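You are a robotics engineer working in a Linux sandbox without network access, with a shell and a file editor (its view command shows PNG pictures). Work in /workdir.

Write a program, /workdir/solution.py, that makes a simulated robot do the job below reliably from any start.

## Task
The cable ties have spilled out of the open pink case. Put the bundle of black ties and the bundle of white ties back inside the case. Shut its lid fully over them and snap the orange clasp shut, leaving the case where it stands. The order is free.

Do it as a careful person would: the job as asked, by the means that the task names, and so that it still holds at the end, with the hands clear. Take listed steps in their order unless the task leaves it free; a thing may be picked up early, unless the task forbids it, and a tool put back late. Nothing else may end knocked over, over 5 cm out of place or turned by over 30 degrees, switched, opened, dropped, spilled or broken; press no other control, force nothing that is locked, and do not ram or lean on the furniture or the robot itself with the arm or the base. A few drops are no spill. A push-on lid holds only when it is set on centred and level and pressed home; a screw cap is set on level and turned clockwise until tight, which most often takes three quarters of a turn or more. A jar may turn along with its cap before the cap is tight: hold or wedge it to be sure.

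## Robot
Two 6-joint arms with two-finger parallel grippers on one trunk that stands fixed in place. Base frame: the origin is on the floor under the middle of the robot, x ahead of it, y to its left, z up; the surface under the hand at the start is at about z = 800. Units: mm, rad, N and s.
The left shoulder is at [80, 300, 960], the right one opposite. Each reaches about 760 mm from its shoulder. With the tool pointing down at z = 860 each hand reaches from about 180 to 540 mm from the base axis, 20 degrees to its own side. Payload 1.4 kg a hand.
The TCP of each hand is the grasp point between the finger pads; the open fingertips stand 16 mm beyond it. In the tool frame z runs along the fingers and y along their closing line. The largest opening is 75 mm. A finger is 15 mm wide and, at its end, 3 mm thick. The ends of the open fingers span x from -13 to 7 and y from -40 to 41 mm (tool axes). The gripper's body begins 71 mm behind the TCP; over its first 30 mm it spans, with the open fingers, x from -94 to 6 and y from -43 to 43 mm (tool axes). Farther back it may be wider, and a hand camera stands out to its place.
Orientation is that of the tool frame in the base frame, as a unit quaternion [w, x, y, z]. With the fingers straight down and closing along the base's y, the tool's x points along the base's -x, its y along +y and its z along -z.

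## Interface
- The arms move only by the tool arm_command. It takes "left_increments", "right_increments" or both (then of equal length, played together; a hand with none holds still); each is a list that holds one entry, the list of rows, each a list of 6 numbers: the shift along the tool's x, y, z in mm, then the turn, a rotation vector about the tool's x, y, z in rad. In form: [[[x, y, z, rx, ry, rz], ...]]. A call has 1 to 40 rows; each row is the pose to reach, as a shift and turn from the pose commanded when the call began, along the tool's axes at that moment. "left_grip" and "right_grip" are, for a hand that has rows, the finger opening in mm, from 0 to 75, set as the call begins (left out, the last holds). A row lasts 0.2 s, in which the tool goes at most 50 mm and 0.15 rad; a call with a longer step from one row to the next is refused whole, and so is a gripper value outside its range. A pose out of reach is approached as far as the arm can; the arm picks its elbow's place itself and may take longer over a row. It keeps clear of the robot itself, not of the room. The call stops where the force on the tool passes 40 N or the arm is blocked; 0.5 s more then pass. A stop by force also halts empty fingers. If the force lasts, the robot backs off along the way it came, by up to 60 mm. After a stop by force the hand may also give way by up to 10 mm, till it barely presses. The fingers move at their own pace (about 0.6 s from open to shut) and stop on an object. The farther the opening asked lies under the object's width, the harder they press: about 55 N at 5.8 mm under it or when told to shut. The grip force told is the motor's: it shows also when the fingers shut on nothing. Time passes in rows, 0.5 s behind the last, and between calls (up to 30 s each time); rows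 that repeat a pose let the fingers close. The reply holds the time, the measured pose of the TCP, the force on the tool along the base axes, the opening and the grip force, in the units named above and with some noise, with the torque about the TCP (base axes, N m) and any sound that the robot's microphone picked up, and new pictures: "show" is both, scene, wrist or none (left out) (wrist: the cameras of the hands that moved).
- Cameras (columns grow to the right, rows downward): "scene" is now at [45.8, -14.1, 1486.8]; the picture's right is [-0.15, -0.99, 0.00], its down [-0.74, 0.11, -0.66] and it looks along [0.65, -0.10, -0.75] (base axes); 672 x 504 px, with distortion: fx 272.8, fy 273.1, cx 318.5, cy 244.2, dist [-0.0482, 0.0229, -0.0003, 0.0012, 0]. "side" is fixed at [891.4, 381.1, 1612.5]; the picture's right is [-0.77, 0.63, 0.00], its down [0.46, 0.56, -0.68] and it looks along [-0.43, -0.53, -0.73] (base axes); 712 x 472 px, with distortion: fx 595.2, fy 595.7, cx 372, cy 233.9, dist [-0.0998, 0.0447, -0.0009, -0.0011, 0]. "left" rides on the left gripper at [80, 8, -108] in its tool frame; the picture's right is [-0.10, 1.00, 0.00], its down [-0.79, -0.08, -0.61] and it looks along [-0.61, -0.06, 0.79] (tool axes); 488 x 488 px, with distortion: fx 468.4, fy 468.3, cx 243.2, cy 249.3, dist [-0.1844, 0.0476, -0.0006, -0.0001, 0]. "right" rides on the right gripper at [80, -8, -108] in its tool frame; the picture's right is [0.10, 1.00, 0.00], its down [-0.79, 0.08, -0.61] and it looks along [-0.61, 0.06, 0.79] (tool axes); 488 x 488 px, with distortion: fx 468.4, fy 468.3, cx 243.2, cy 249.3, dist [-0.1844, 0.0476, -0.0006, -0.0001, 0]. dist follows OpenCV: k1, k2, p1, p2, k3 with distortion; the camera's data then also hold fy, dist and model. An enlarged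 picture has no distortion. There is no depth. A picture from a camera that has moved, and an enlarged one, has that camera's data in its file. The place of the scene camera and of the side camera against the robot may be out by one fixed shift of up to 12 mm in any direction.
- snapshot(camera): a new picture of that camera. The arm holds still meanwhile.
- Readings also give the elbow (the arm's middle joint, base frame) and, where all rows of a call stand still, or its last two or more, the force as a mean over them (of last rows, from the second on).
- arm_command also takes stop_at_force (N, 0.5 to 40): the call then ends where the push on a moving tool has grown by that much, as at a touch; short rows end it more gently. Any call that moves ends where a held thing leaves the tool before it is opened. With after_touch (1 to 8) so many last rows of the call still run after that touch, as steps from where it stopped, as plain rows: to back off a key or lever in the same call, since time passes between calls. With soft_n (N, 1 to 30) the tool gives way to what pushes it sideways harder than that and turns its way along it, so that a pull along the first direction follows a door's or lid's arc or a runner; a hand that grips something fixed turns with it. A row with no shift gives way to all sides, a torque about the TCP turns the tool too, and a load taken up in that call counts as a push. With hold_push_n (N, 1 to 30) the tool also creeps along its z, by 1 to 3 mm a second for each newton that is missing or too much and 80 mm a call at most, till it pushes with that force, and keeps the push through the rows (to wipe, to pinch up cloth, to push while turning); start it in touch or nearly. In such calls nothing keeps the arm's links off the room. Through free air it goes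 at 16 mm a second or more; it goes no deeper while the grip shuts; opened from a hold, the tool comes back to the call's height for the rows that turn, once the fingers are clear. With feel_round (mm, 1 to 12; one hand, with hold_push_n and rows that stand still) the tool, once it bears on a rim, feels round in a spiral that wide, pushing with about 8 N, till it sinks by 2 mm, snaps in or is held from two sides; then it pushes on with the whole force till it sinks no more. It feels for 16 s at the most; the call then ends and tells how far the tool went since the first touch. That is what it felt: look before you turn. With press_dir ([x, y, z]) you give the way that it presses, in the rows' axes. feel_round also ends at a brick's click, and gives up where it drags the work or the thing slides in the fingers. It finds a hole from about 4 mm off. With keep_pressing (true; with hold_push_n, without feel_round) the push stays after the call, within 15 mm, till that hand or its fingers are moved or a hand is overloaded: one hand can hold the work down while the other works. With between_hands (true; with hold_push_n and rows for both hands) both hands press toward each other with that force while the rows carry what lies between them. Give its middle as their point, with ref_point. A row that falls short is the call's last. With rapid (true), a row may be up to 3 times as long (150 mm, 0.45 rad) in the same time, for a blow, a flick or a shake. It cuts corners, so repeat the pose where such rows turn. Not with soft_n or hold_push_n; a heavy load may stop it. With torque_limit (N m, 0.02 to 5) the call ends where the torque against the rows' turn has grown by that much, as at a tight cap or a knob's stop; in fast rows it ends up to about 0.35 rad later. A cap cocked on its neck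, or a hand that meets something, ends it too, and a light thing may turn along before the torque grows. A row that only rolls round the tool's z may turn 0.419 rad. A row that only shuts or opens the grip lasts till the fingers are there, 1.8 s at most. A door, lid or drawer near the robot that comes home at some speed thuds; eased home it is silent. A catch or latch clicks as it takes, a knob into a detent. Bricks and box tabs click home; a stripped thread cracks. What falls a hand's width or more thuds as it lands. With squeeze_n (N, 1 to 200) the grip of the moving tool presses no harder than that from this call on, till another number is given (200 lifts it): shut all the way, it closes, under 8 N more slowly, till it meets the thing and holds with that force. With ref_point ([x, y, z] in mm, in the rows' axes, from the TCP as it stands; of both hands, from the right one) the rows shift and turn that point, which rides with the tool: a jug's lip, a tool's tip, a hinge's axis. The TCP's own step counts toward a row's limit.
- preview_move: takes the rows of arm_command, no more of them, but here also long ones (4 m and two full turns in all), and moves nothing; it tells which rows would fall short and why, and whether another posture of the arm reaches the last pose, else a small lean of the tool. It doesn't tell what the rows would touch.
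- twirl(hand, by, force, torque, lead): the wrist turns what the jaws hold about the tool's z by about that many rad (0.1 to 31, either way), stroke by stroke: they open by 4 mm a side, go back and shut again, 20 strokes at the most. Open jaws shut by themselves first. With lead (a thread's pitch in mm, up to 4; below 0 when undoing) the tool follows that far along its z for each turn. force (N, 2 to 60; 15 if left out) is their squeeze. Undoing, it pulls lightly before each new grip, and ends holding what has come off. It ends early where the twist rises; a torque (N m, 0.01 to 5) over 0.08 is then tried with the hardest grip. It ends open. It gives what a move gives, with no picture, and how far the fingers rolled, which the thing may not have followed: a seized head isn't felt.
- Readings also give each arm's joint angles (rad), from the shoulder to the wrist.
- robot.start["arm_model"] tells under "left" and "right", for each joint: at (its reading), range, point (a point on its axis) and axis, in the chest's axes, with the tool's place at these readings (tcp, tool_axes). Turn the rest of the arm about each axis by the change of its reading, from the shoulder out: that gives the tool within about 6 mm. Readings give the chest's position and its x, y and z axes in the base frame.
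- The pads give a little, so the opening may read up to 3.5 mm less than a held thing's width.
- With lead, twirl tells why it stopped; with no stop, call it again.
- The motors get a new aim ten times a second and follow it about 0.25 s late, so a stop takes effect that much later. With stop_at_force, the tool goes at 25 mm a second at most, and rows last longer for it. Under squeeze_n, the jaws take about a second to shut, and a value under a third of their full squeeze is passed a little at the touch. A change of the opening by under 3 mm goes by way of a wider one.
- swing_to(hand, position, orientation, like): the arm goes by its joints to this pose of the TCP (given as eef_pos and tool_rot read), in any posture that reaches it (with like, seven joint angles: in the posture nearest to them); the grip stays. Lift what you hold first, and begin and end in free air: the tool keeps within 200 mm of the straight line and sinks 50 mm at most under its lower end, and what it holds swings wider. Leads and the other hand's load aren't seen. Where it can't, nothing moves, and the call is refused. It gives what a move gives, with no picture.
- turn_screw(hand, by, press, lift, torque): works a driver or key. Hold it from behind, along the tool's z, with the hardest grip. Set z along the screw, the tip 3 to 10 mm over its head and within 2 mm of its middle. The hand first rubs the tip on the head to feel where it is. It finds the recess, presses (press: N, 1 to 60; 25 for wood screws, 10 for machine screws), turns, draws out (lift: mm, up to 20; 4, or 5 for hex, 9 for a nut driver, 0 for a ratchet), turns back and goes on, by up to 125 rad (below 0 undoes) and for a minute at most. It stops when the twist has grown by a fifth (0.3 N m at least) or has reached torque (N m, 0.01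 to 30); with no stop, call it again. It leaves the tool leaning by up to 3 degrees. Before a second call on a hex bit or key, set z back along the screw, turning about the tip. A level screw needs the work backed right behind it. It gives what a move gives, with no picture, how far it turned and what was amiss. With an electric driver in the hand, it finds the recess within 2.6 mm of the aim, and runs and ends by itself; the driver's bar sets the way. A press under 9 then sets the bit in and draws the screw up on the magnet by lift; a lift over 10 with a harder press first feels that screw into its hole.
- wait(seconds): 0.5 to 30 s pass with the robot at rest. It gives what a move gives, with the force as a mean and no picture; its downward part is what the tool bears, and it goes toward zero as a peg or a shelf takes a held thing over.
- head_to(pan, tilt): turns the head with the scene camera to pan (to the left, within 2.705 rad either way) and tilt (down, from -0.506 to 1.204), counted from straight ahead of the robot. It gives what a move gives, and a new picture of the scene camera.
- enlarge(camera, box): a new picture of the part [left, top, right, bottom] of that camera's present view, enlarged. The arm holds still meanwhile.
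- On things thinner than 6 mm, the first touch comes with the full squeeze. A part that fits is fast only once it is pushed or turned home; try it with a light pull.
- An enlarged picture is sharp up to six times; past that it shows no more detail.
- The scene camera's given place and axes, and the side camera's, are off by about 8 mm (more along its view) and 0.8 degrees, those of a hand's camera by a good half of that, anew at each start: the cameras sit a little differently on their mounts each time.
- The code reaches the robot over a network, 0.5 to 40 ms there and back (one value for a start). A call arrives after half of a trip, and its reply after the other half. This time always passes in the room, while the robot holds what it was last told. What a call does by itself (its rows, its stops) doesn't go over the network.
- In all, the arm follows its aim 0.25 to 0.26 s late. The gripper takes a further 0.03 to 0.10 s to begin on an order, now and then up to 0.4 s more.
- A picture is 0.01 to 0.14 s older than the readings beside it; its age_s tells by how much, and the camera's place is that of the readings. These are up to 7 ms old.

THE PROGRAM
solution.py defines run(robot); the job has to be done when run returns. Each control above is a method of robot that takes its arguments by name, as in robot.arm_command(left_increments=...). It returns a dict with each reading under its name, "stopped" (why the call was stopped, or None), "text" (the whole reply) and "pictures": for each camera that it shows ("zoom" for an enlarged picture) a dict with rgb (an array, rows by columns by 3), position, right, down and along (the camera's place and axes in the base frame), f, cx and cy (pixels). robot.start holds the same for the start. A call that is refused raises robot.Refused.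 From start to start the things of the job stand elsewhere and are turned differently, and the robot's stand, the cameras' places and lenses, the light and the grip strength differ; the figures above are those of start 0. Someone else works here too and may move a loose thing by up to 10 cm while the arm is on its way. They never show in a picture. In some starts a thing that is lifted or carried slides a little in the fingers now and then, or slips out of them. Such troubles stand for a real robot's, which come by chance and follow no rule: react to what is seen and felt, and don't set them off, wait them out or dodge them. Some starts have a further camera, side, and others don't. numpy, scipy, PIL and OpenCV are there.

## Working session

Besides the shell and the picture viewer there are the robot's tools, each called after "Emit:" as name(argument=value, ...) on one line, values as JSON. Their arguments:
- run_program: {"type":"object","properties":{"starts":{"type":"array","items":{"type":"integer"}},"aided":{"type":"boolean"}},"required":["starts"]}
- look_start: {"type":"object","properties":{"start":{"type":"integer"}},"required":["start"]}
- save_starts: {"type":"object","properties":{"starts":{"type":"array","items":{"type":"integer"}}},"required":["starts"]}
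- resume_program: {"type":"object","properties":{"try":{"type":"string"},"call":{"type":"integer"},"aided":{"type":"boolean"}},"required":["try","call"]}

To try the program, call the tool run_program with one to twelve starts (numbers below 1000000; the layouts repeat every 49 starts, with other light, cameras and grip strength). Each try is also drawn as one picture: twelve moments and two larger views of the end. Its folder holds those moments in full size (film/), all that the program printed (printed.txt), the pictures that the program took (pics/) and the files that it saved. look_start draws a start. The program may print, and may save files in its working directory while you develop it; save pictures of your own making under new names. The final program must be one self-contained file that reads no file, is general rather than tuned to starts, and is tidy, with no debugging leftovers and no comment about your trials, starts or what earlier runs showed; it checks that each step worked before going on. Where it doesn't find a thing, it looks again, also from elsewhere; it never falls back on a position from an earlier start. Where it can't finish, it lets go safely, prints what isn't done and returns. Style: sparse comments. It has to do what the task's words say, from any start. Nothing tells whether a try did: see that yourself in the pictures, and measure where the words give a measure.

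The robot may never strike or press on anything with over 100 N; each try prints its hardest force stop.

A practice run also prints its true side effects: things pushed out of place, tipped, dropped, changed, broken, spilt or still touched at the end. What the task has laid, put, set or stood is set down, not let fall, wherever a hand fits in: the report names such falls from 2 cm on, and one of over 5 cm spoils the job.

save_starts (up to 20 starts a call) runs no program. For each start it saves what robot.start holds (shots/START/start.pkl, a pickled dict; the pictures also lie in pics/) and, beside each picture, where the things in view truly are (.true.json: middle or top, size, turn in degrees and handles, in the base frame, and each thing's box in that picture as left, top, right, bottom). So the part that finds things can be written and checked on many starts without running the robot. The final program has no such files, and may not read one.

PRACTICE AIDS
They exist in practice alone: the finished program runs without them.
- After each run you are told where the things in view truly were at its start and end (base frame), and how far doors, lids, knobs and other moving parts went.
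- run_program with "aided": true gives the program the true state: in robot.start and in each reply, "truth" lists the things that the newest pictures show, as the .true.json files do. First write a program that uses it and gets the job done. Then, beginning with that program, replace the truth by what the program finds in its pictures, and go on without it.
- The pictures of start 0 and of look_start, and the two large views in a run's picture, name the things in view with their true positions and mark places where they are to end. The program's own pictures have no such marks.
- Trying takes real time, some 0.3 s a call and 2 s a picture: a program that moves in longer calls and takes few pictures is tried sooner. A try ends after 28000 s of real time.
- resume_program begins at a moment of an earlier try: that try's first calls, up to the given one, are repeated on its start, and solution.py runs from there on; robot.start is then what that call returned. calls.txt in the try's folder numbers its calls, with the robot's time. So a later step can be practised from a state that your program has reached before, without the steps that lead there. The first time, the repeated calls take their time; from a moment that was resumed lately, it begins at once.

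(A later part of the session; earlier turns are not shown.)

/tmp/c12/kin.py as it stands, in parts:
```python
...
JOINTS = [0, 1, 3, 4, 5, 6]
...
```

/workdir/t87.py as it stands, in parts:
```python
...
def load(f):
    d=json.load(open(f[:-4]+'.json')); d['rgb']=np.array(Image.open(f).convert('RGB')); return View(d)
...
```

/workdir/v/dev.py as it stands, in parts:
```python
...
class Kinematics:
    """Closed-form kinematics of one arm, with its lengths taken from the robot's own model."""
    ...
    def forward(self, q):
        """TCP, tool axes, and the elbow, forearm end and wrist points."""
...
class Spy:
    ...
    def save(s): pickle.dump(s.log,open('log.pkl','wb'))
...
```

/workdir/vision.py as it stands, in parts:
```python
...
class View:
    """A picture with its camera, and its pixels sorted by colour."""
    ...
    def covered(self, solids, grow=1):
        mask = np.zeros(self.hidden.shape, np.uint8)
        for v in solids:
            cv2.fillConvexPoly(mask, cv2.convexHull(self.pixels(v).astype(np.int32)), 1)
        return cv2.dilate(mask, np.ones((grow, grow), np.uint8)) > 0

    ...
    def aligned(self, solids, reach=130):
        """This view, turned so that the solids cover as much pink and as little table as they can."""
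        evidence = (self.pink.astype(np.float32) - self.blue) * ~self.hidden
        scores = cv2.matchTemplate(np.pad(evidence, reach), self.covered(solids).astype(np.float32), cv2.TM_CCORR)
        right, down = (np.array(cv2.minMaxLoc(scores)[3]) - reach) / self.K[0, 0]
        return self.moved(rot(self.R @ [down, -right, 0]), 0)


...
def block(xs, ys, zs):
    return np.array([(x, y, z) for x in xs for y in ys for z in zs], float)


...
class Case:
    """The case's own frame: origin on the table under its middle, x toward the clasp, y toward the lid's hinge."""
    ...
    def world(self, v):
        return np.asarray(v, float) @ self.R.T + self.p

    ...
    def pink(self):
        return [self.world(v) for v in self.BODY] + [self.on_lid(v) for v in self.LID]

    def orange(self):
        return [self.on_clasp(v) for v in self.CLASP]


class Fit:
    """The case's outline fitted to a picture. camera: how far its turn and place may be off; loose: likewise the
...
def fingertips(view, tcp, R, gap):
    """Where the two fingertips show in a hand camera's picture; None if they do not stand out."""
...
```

View /workdir/v/pic.png

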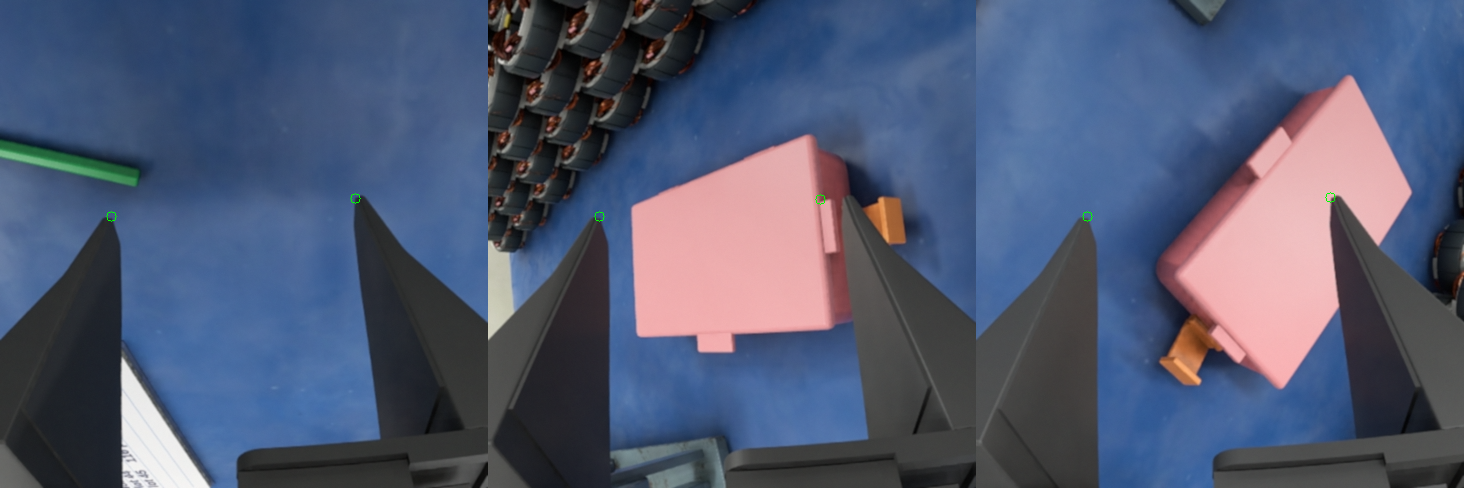

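```bash
cd /workdir && cat > t91.py <<'E'
# fingertip detections over logged runs
import sys,glob,pickle,numpy as np
from task import *
np.set_printoptions(suppress=True,linewidth=200,precision=0)
tot=bad=none=0
for d in sorted(sum((glob.glob(f'runs/{r}_start*/log.pkl') for r in sys.argv[1:]),[])):
    L=pickle.load(open(d,'rb')); st=L[0][2]; line=d[5:-8]
    for s in('right','left'):
        K=Kinematics(st,s); out=[]
        for i,(n,kw,o) in enumerate(L):
            if s in o.get('pictures',{}):
                r=o if s+'_joint angles' in o else L[i-1][2]
                if r[s+'_finger_gap']<73: continue
                v=View(o['pictures'][s]); seen=fingertips(v,*K.forward(np.array(r[s+'_joint angles'])[JOINTS])[:2],r[s+'_finger_gap'])
                out.append(np.full(4,np.nan) if seen is None else seen.ravel()*v.K[0,0])
                if len(out)==6: break
        out=np.array(out); e=np.abs(out-np.nanmedian(out,0)).max(1); line+=' %s %s'%(s[0],e)
    print(line)
E
export OMP_NUM_THREADS=1; (python3 t91.py 047 049 > v/a.txt 2>&1 & python3 t91.py 043 042 > v/b.txt 2>&1; wait); cat v/a.txt v/b.txt | grep -v -i warn | cut -c1-110; python3 t87.py 048_start110 125; cp v/t87.png v/t87b.png; python3 t87.py 048_start106 120; python3 -c "
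from PIL import Image; import numpy as np
Image.fromarray(np.vstack([np.array(Image.open(f))[:240] for f in ('/workdir/v/t87.png','/workdir/v/t87b.png')])).save('/workdir/v/pic.png')"
```

```text
047_start54 r [0. 1. 1. 0. 1. 2.] l [0. 0. 0. 1.]
047_start64 r [3. 1. 0. 0. 2. 2.] l [0. 0. 0.]
047_start69 r [0. 0. 1. 1. 1. 2.] l [1. 0. 0. 1. 0.]
047_start72 r [1. 0. 1. 0. 1. 1.] l [1. 0. 0.]
047_start82 r [2. 0. 0. 1. 1. 0.] l [0. 0. 0.]
047_start84 r [2. 0. 1. 0. 1. 3.] l [0. 0. 0.]
047_start87 r [2. 1. 0. 0. 0. 0.] l [0. 0. 0. 1. 1. 1.]
047_start89 r [1. 1. 0. 0. 0. 1.] l [0. 1. 0. 0. 1. 0.]
047_start91 r [2. 0. 1. 1. 0. 0.] l [0. 0. 0. 1.]
047_start95 r [1. 0. 0. 0. 3. 0.] l [0. 0. 1.]
049_start106 r [1. 1. 0. 0. 0. 0.] l [1. 6. 1. 1. 0. 0.]
049_start108 r [1. 1. 0. 0. 1. 1.] l [ 0.  0.  0.  1.  1. nan]
049_start110 r [0. 2. 1. 0. 0. 1.] l [1. 0. 0. 0. 0. 0.]
042_start0 r [0. 1. 0. 1. 0. 1.] l [3. 0. 0.]
042_start11 r [2. 0. 0. 0. 1. 0.] l [0. 0. 0. 0. 0. 0.]
042_start14 r [2. 0. 0. 0. 1. 0.] l [1. 1. 1. 0. 1. 0.]
042_start2 r [1. 0. 0. 0. 1. 0.] l [1. 1. 0. 3. 0. 0.]
042_start21 r [1. 0. 0. 0. 0. 0.] l [1. 0. 1. 0.]
042_start23 r [ 1.  0.  2.  0. 43.  1.] l [1. 0. 0.]
042_start27 r [1. 0. 1. 0. 3. 3.] l [1. 1. 1. 2. 0. 1.]
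042_start31 r [1. 1. 0. 0. 0. 1.] l [0. 1. 0. 0. 0. 1.]
042_start36 r [0. 1. 0. 2. 1. 1.] l [0. 0. 0. 1.]
042_start39 r [2. 0. 0. 0. 0. 1.] l [1. 1. 2. 1. 0. 0.]
042_start44 r [0. 1. 0. 0. 1.] l [0. 1. 0. 1. 9.]
042_start67 r [nan  0.  0.  1.  0.  0.] l [0. 0. 1. 1. 1. 1.]
043_start23 r [1. 0. 0. 1. 0. 1.] l [1. 0. 0.]
043_start25 r [0. 2. 1. 0. 2. 1.] l [1. 1. 0. 0.]
043_start27 r [1. 0. 1. 1. 0. 1.] l [1. 0. 0.]
043_start33 r [1. 0. 0. 1. 0. 1.] l [0. 0. 2.]
043_start35 r [1. 0. 1. 0. 2. 0.] l [0. 1. 0.]
043_start42 r [2. 0. 0. 1. 0. 1.] l [0. 0. 0. 1.]
043_start43 r [1. 0. 0. 1. 1. 0.] l [0. 0. 1. 0.]
043_start44 r [0. 0. 0. 0. 0. 3.] l [0. 1. 1.]
043_start46 r [3. 0. 1. 0. 0. 0.] l [0. 1. 1.]
043_start5 r [1. 0. 1. 0. 0. 0.] l [0. 0. 0. 0.]
5 zoom [ 512.2 -163.3] [104.6 109.6  70.5   1.8] 760 1.0
80 zoom [ 512.3 -163.2] [104.6 109.6  70.6   1.7] 744 1.0
92 zoom [ 513.1 -163.2] [104.8  -0.4  71.9   1.8] 776 1.0
133 left [ 513.1 -163.2] [104.8  -0.3   2.2   0.6] 548 0.92
139 zoom [ 514.5 -167.3] [104.   -0.4   3.5   1.1] 672 0.97
149 right [ 514.5 -167.3] [104.   -3.6   3.2   0.5] 420 0.96
155 zoom [ 514.5 -166.8] [103.9  -0.4   3.6   1.1] 672 0.96
164 left [ 514.5 -166.8] [103.9  -0.4   2.    0.4] 560 0.92
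170 zoom [ 514.4 -166.7] [103.9  -0.4   3.7   1. ] 648 0.97
180 right [ 514.4 -166.7] [103.9  -0.6   1.2   0.5] 456 0.94
186 zoom [ 513.7 -165.1] [103.4  -0.4   3.6   1. ] 652 0.97
5 zoom [508.2 -42.1] [206.6 109.7  77.3   2.4] 868 1.0
82 zoom [508.2 -42.1] [206.6 109.7  77.6   2.3] 848 0.99
94 zoom [507.7 -41.9] [206.3 109.2  73.9   2.1] 320 0.97
125 left [507.7 -41.9] [206.3 107.5   2.4   0.6] 360 0.93
131 zoom [509.4 -41.6] [206.7 108.6  17.7   1. ] 244 0.91
143 right [509.4 -41.6] [206.7 106.7   2.8   0.6] 380 0.65
148 zoom [509.5 -41.8] [206.7 108.   17.5   1. ] 260 0.93
159 right [509.5 -41.8] [206.7 108.   -1.2   0.7] 276 0.64
165 zoom [509.6 -41.8] [206.7 107.9  17.4   1. ] 256 0.92
173 left [509.6 -41.8] [206.7 104.4   2.2   0.6] 336 0.91
179 zoom [509.3 -41.7] [206.6 107.9  14.6   6.2] 252 0.89
```

View /workdir/v/pic.png

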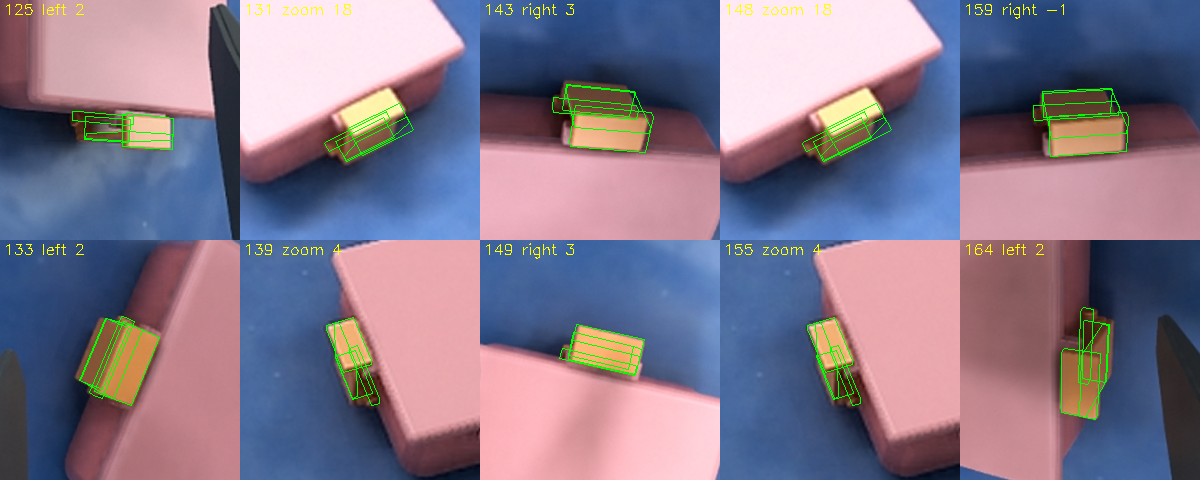

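```bash
cd /workdir && cat > t92.py <<'E'
import sys,glob,pickle,numpy as np,cv2
from PIL import Image
from task import *
np.set_printoptions(suppress=True,linewidth=200,precision=2)
rows=[]
for d in sorted(sum((glob.glob(f'runs/{r}_start*/log.pkl') for r in sys.argv[1:]),[])):
    L=pickle.load(open(d,'rb')); n,kw,o=[l for l in L if 'zoom' in l[2].get('pictures',{})][-1]
    T={t['name']:t for l in L for t in l[2].get('truth',[])}; c=T['pink case']
    if T['pink case lid']['now']>3: continue
    v=View(o['pictures']['zoom']); case=Case(c['centre'],np.radians(c['yaw']),0,0)
    top=v.covered([case.world(block((-60,60),(-25,25),(44,)))])
    f=Fit(v.aligned(case.pink(),40),case,(0.02,9),(0,0,.1,.3)); lip=f.view.covered([case.world(block((102,108),(-8,8),(47,)))])
    print(d[5:-8],'lid',np.median(v.rgb[top],0).round(),'warm %.2f'%v.warm[top].mean(),'lip',np.median(v.rgb[lip],0).round(),'orange %.2f'%v.orange[lip].mean(),'table',np.median(v.rgb[v.blue],0).round(),f.length,np.degrees(f.case.clasp).round(1))
    if '106' in d:
        im=o['pictures']['zoom']['rgb']; mk=im.copy(); mk[v.warm]=(255,0,0); mk[v.orange]=(255,255,0); mk[v.blue]=(0,0,160)
        Image.fromarray(np.hstack([im,mk])).resize((1200,int(600*im.shape[0]/im.shape[1]))).save('v/pic.png')
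E
OMP_NUM_THREADS=1 python3 t92.py 042 043 047 049 | sort -k5 -n -r | head -12
```

```text
049_start106 lid [255. 234. 244.] warm 0.00 lip [255. 244. 171.] orange 0.00 table [ 96. 142. 215.] 244 17.4
042_start11 lid [241. 192. 202.] warm 1.00 lip [245. 203. 148.] orange 1.00 table [ 75. 117. 179.] 596 1.2
049_start108 lid [252. 191. 198.] warm 1.00 lip [253. 200. 138.] orange 1.00 table [ 81. 120. 181.] 548 2.7
047_start91 lid [253. 190. 197.] warm 1.00 lip [252. 181. 114.] orange 1.00 table [ 84. 119. 179.] 608 0.9
042_start27 lid [254. 193. 197.] warm 1.00 lip [255. 212. 161.] orange 1.00 table [ 82. 118. 175.] 620 0.9
043_start27 lid [254. 193. 196.] warm 1.00 lip [255. 212. 162.] orange 1.00 table [ 81. 117. 175.] 608 1.0
043_start35 lid [253. 192. 192.] warm 1.00 lip [252. 178. 111.] orange 1.00 table [ 85. 119. 172.] 644 1.3
047_start72 lid [253. 186. 190.] warm 1.00 lip [253. 202. 135.] orange 1.00 table [ 81. 118. 174.] 616 -1.2
042_start14 lid [241. 181. 188.] warm 1.00 lip [244. 194. 140.] orange 1.00 table [ 77. 111. 170.] 568 2.3
047_start64 lid [242. 177. 186.] warm 1.00 lip [239. 163. 100.] orange 1.00 table [ 77. 110. 167.] 628 1.2
043_start5 lid [255. 186. 186.] warm 1.00 lip [255. 179. 109.] orange 1.00 table [ 81. 117. 168.] 632 1.7
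042_start0 lid [250. 185. 186.] warm 1.00 lip [244. 165.  97.] orange 1.00 table [ 82. 115. 167.] 600 0.7
```

View /workdir/v/pic.png

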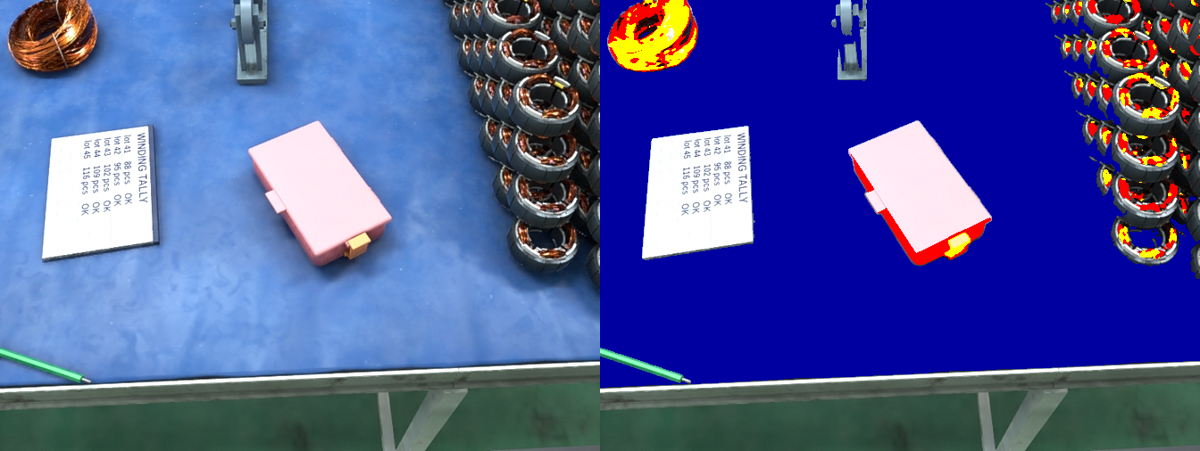

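Emit:
save_starts(starts=[1000,1001,1002,1003,1004,1005,1006,1007,1008,1009,1010,1011,1012,1013,1014,1015,1016,1017,1018,1019])

```text
shots/1000: start.pkl, pics/000_scene.true.json, pics/000_right.true.json, pics/000_left.true.json, pics/000_side.true.json
shots/1001: start.pkl, pics/000_scene.true.json, pics/000_right.true.json, pics/000_left.true.json, pics/000_side.true.json
shots/1002: start.pkl, pics/000_scene.true.json, pics/000_right.true.json, pics/000_left.true.json, pics/000_side.true.json
shots/1003: start.pkl, pics/000_scene.true.json, pics/000_right.true.json, pics/000_left.true.json, pics/000_side.true.json
shots/1004: start.pkl, pics/000_scene.true.json, pics/000_right.true.json, pics/000_left.true.json, pics/000_side.true.json
shots/1005: start.pkl, pics/000_scene.true.json, pics/000_right.true.json, pics/000_left.true.json, pics/000_side.true.json
shots/1006: start.pkl, pics/000_scene.true.json, pics/000_right.true.json, pics/000_left.true.json, pics/000_side.true.json
shots/1007: start.pkl, pics/000_scene.true.json, pics/000_right.true.json, pics/000_left.true.json, pics/000_side.true.json
shots/1008: start.pkl, pics/000_scene.true.json, pics/000_right.true.json, pics/000_left.true.json, pics/000_side.true.json
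shots/1009: start.pkl, pics/000_scene.true.json, pics/000_right.true.json, pics/000_left.true.json, pics/000_side.true.json
start 1010: the simulator could not run this start; take another
shots/1011: start.pkl, pics/000_scene.true.json, pics/000_right.true.json, pics/000_left.true.json, pics/000_side.true.json
shots/1012: start.pkl, pics/000_scene.true.json, pics/000_right.true.json, pics/000_left.true.json, pics/000_side.true.json
shots/1013: start.pkl, pics/000_scene.true.json, pics/000_right.true.json, pics/000_left.true.json, pics/000_side.true.json
shots/1014: start.pkl, pics/000_scene.true.json, pics/000_right.true.json, pics/000_left.true.json, pics/000_side.true.json
shots/1015: start.pkl, pics/000_scene.true.json, pics/000_right.true.json, pics/000_left.true.json, pics/000_side.true.json
shots/1016: start.pkl, pics/000_scene.true.json, pics/000_right.true.json, pics/000_left.true.json, pics/000_side.true.json
shots/1017: start.pkl, pics/000_scene.true.json, pics/000_right.true.json, pics/000_left.true.json, pics/000_side.true.json
shots/1018: start.pkl, pics/000_scene.true.json, pics/000_right.true.json, pics/000_left.true.json, pics/000_side.true.json
shots/1019: start.pkl, pics/000_scene.true.json, pics/000_right.true.json, pics/000_left.true.json, pics/000_side.true.json
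```

```bash
cd /workdir && ls shots | wc -l && ls shots/1000 shots/1000/pics; python3 -c "
import json; d=json.load(open('/workdir/shots/1000/pics/000_scene.true.json')); print(str(d)[:600])"; cat t83.py
```

```text
71
shots/1000:
pics
start.pkl

shots/1000/pics:
000_left.json
000_left.png
000_left.true.json
000_right.json
000_right.png
000_right.true.json
000_scene.json
000_scene.png
000_scene.true.json
000_side.json
000_side.png
000_side.true.json
{'time_s': 0.0, 'things': [{'name': 'black cable tie bundle', 'centre': [360.0, 64.0, 806.0], 'size': [139.0, 26.0, 12.0], 'yaw': 5.0, 'tilt': 0, 'foot_top_z': [800.0, 812.0], 'box': [270, 300, 284, 350]}, {'name': 'pink case', 'centre': [692.0, -195.0, 818.0], 'size': [190.0, 110.0, 36.0], 'yaw': 93.0, 'tilt': 0, 'foot_top_z': [800.0, 836.0], 'box': [325, 206, 387, 241]}, {'name': 'white cable tie bundle', 'centre': [575.0, -29.0, 806.0], 'size': [139.0, 26.0, 12.0], 'yaw': -86.0, 'tilt': 0, 'foot_top_z': [800.0, 812.0], 'box': [285, 250, 331, 261]}, {'name': 'pink case lid', 'centre': [610.0
import pickle,glob,sys,importlib.util,numpy as np
np.set_printoptions(suppress=True,precision=2)
spec=importlib.util.spec_from_file_location('v',sys.argv[1]); M=importlib.util.module_from_spec(spec); spec.loader.exec_module(M)
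E=[]
for f in sorted(glob.glob('runs/03[3-8]_start*/log.pkl')+glob.glob('runs/04[23]_start*/log.pkl')):
    L=pickle.load(open(f,'rb')); T={}; sight=None
    for n,(name,kw,o) in enumerate(L):
        for t in o.get('truth',[]): T[t['name']]=t
        if name!='enlarge' or 'orange case clasp' not in T: continue
        lid,cl=T['pink case lid']['now'],T['orange case clasp']['now']
        case=M.Case(T['pink case']['centre'],np.radians(T['pink case']['yaw']),np.radians(lid),np.radians(cl))
        if sight and lid>100: continue
        raw=M.View(o['pictures']['zoom'])
        if not sight:
            fit=M.Fit(raw,case,(0.012,9),(30,0.3,0.2,0.3),(15,5,1.2)); sight=fit.view.R@raw.R.T,fit.view.p-raw.p; off=fit.case.p-case.p
        else: fit=M.Fit(raw.moved(*sight),case.changed([*off[:2],0,0,0]),(0,0),(20,0.1,0.15,0.3),(15,5,1.2))
        e=[np.degrees(fit.case.lid)-lid,np.degrees(fit.case.clasp)-cl,np.linalg.norm(fit.case.p-case.p-off),fit.length,fit.share,lid,cl]; E.append(e)
        if abs(e[0])>2 and lid<1 or abs(e[1])>(3 if cl<3 else 8) or fit.share<0.85: print(f[5:-8],n,np.round(e,2))
E=np.array(E); np.set_printoptions(suppress=True,precision=2)
print(len(E)); print(np.percentile(E[E[:,6]<3][:,:5],[0,5,50,95,100],axis=0)); print(np.percentile(E[E[:,6]>3][:,:5],[0,5,50,95,100],axis=0))
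```

```bash
cd /workdir && wc -l kin.py vision.py arm.py world.py plan.py task.py && cat arm.py
```

```text
  103 kin.py
  364 vision.py
  176 arm.py
  187 world.py
  356 plan.py
  463 task.py
 1649 total
import numpy as np
from vision import *


def between(a, b, shift, turn):
    """Poses on the straight way from pose a to pose b, without a."""
    d, w = b[0] - a[0], rotvec(a[1].T @ b[1])
    n = int(np.ceil(max(1, np.linalg.norm(d) / shift, np.linalg.norm(w) / turn)))
    t = np.arange(1, n + 1)[:, None] / n
    return a[0] + t * d, a[1] @ rot(t * w)


class Arm:
    """One arm. Its model takes joint readings to poses over the table; its camera keeps that model calibrated."""
    PLAY = np.radians([0.18, 0.62, 0.45, 0.33, 0.22, 0.26])
    GIVE = np.array([1, 1, 1, 2.5, 5, 5])
    # Joint offsets, two link lengths, the shoulder's place, the camera's turn and shift on its mount.
    SPREAD = np.r_[np.radians([1.5, 1.5, 1.5, 3.5, 1.5, 3]), 4, 4, 15, 15, 3, [0.005] * 3, [4] * 3]
    DRIFT = np.r_[np.radians([0, 0.05, 0.05, 0.15, 0.1, 0.1]), 0, 0, 0.3, 0.3, 0.8, [0] * 6]

    def __init__(self, robot, side):
        self.robot, self.side = robot, side
        self.model = self.nominal = Kinematics(robot.start, side)
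        self.errors, self.cov, self.looks = np.zeros(17), np.diag(self.SPREAD ** 2), 0
        self.take(robot.start)
        self.restart()
        self.held = self.source = self.mate = None

    def take(self, reply):
        self.reply = reply
        self.q = np.array(reply[self.side + '_joint angles'])[JOINTS]
        self.read = self.nominal.forward(self.q)[:2]
        self.gap = reply[self.side + '_finger_gap']

    def restart(self):
        self.aim, self.sent, self.lead, self.trim = self.q, self.q, np.zeros(6), np.zeros(6)

    def pose(self, q=None):
        return self.model.forward(self.q if q is None else q)[:2]

    def steps(self, a, b, shift, turn):
        """Joint vectors from a to b, without a, between which the tool moves no more than shift and turn."""
        p, R, _ = self.nominal.forward(np.linspace(a, b, 9))
        shifts = np.linalg.norm(np.diff(p, axis=0), axis=1) / shift
        turns = np.linalg.norm(rotvec(R[:-1].swapaxes(1, 2) @ R[1:]), axis=1) / turn
        return np.linspace(a, b, 1 + int(np.ceil(8 * max(*shifts, *turns, 0.01))))[1:]

    def send(self, qs, grip=None, **options):
        """Plays joint vectors as rows. False where the arm was stopped on the way."""
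        qs = np.concatenate([self.steps(a, b, 47, 0.14) for a, b in zip([self.sent, *qs], qs)])
        for part in np.split(qs, range(40, len(qs), 40)):
            (p0, R0, _), (p, R, _) = self.nominal.forward(self.sent), self.nominal.forward(part)
            call = dict(options, **{self.side + '_increments': [np.c_[(p - p0) @ R0, rotvec(R0.T @ R)].tolist()]})
            if grip is not None:
                call[self.side + '_grip'] = grip
            self.take(self.robot.arm_command(**call))
            self.sent = part[-1]
            if self.reply['stopped']:
                self.mate.take(self.reply)
                self.mate.restart()
            if self.reply['stopped'] or any('out of reach' in key for key in self.reply):
                self.restart()
                return False
        return True

    def follow(self, path, pace=34, **options):
        """Goes through joint vectors, each joint sent a little ahead to make up for its friction."""
        rows = []
        for q in path:
            for step in self.steps(self.aim, q, pace, min(pace / 200, 0.11)):
                ahead = np.clip(2.3 * (step - self.aim), -self.PLAY, self.PLAY)
                self.aim, self.lead = step, np.clip(self.lead + ahead, -self.PLAY, self.PLAY)
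                rows.append(step + self.lead + self.trim)
        return self.send(rows, **options)

    def line(self, p, R=None, **options):
        here = self.pose(self.aim)
        q, room = self.model.inverse(*between(here, (p, here[1] if R is None else R), 36, 0.11))
        return room.min() > -0.1 and self.follow(q, **options)

    def miss(self):
        return self.pose(self.aim)[0] - self.pose()[0]

    def jacobian(self):
        return (self.pose(self.q + 1e-3 * np.eye(6))[0] - self.pose()[0]) / 1e-3

    def press(self, depth):
        """Aims that much farther in the way that the joints give, so that the push goes straight down."""
        J = self.jacobian()
        give = self.GIVE * J[:, 2]
        return self.follow([self.aim - depth * give / np.linalg.norm(give @ J)], pace=3)

    def correct(self, gain):
        """Trims the next commands by the smallest joint changes that would cancel the TCP's present miss."""
        J = self.jacobian()
        change = gain * J @ np.linalg.solve(J.T @ J + 900 * np.eye(3), np.clip(self.miss(), -7, 7))
        self.trim = np.clip(self.trim + change, -0.02, 0.02)
        self.lead = np.clip(self.lead + 1.5 * change, -self.PLAY, self.PLAY)

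    def settle(self, tries=3):
        """Takes out the arm's miss. False where it is so large that something must be in the way."""
        for _ in range(tries):
            if 1.8 < np.linalg.norm(self.miss()) < 18:
                self.correct(0.6)
                self.follow([self.aim])
        return np.linalg.norm(self.miss()) < 10

    def lift(self, by=50 * UP):
        """Raises the hand; at the edge of its reach the wrist stays back, so that the tool leans a little."""
        p, R = self.pose()
        leaning = rot(np.outer([0, 0.06, 0.12, 0.24], unit(np.cross(p - self.model.base, UP)))) @ R
        room = self.model.inverse(p + by, leaning)[1]
        return self.line(p + by, leaning[np.minimum(room, -0.03).argmax()], pace=25)

    def rest(self):
        """The hand goes on swinging in the joints' play after the motors have stopped."""
        self.take(self.robot.wait(seconds=1))

    def holds(self):
        if self.held is not None and self.reply['stopped']:
            self.rest()
        if self.gap < 4:
            self.held = None
        return self.held is not None

    def grip(self, gap):
        self.follow([self.aim] * 2, grip=gap)

    def placed(self, view, errors):
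        """The hand camera's view, moved to where the model says the camera is."""
        p, R, _ = self.nominal.adjusted(errors).forward(self.q)
        place = p + R @ (self.read[1].T @ (view.p - self.read[0]) + errors[14:])
        return view.moved(R @ rot(errors[11:14]) @ self.read[1].T, place - view.p)

    def update(self, residual, slack=()):
        """Kalman step on the model's errors and on further offsets with spread slack. Gives a surprise score,
        those offsets, and a function that adopts the result."""
        root = np.linalg.cholesky(self.cov + np.diag(self.DRIFT ** 2))
        u, cov = solve(lambda u: residual(self.errors + root @ u[:17], u[17:] * slack), np.ones(17 + len(slack)))
        errors = self.errors + root @ u[:17]

        def adopt():
            self.errors, self.cov, self.model = errors, root @ cov[:17, :17] @ root.T, self.nominal.adjusted(errors)

        return dot(u, u) + (residual(errors, u[17:] * slack) ** 2).sum(), u[17:] * slack, adopt

    def learn_mount(self, view):
        seen = fingertips(view, *self.read, self.gap) if self.gap > 60 else None
        if seen is not None:
            tips = (FINGER_RIM[2] + [0, self.gap / 2, 0]) * [[1, -1, 1], [1, 1, 1]]

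            def residual(errors, _):
                (p, R, _), camera = self.nominal.adjusted(errors).forward(self.q), self.placed(view, errors)
                c = (p + tips @ R.T - camera.p) @ camera.R
                return ((c[:, :2] / c[:, 2:] - seen) * view.K[0, 0]).ravel() / 1.5

            surprise, _, adopt = self.update(residual)
            if surprise < 20:
                adopt()

    def learn_case(self, view, fit, slack):
        """Matches the model to a fit of the case in this hand's picture; gives the case where it then stands."""
        white = np.linalg.inv(np.linalg.cholesky(fit.cov[:6, :6] * 6))

        def residual(errors, x):
            camera, case = self.placed(view, errors), fit.case.changed(np.r_[x, 0, 0])
            return white @ np.r_[rotvec(fit.case.R @ case.R.T @ camera.R @ fit.view.R.T),
                                 fit.case.world(case.local(camera.p)) - fit.view.p]

        for spread in (slack, 60):
            surprise, x, adopt = self.update(residual, np.array([1, 1, 0.005]) * spread)
            if surprise < 40:
                adopt()
                self.looks += 1
                return fit.case.changed(np.r_[x, 0, 0])
        return None
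```

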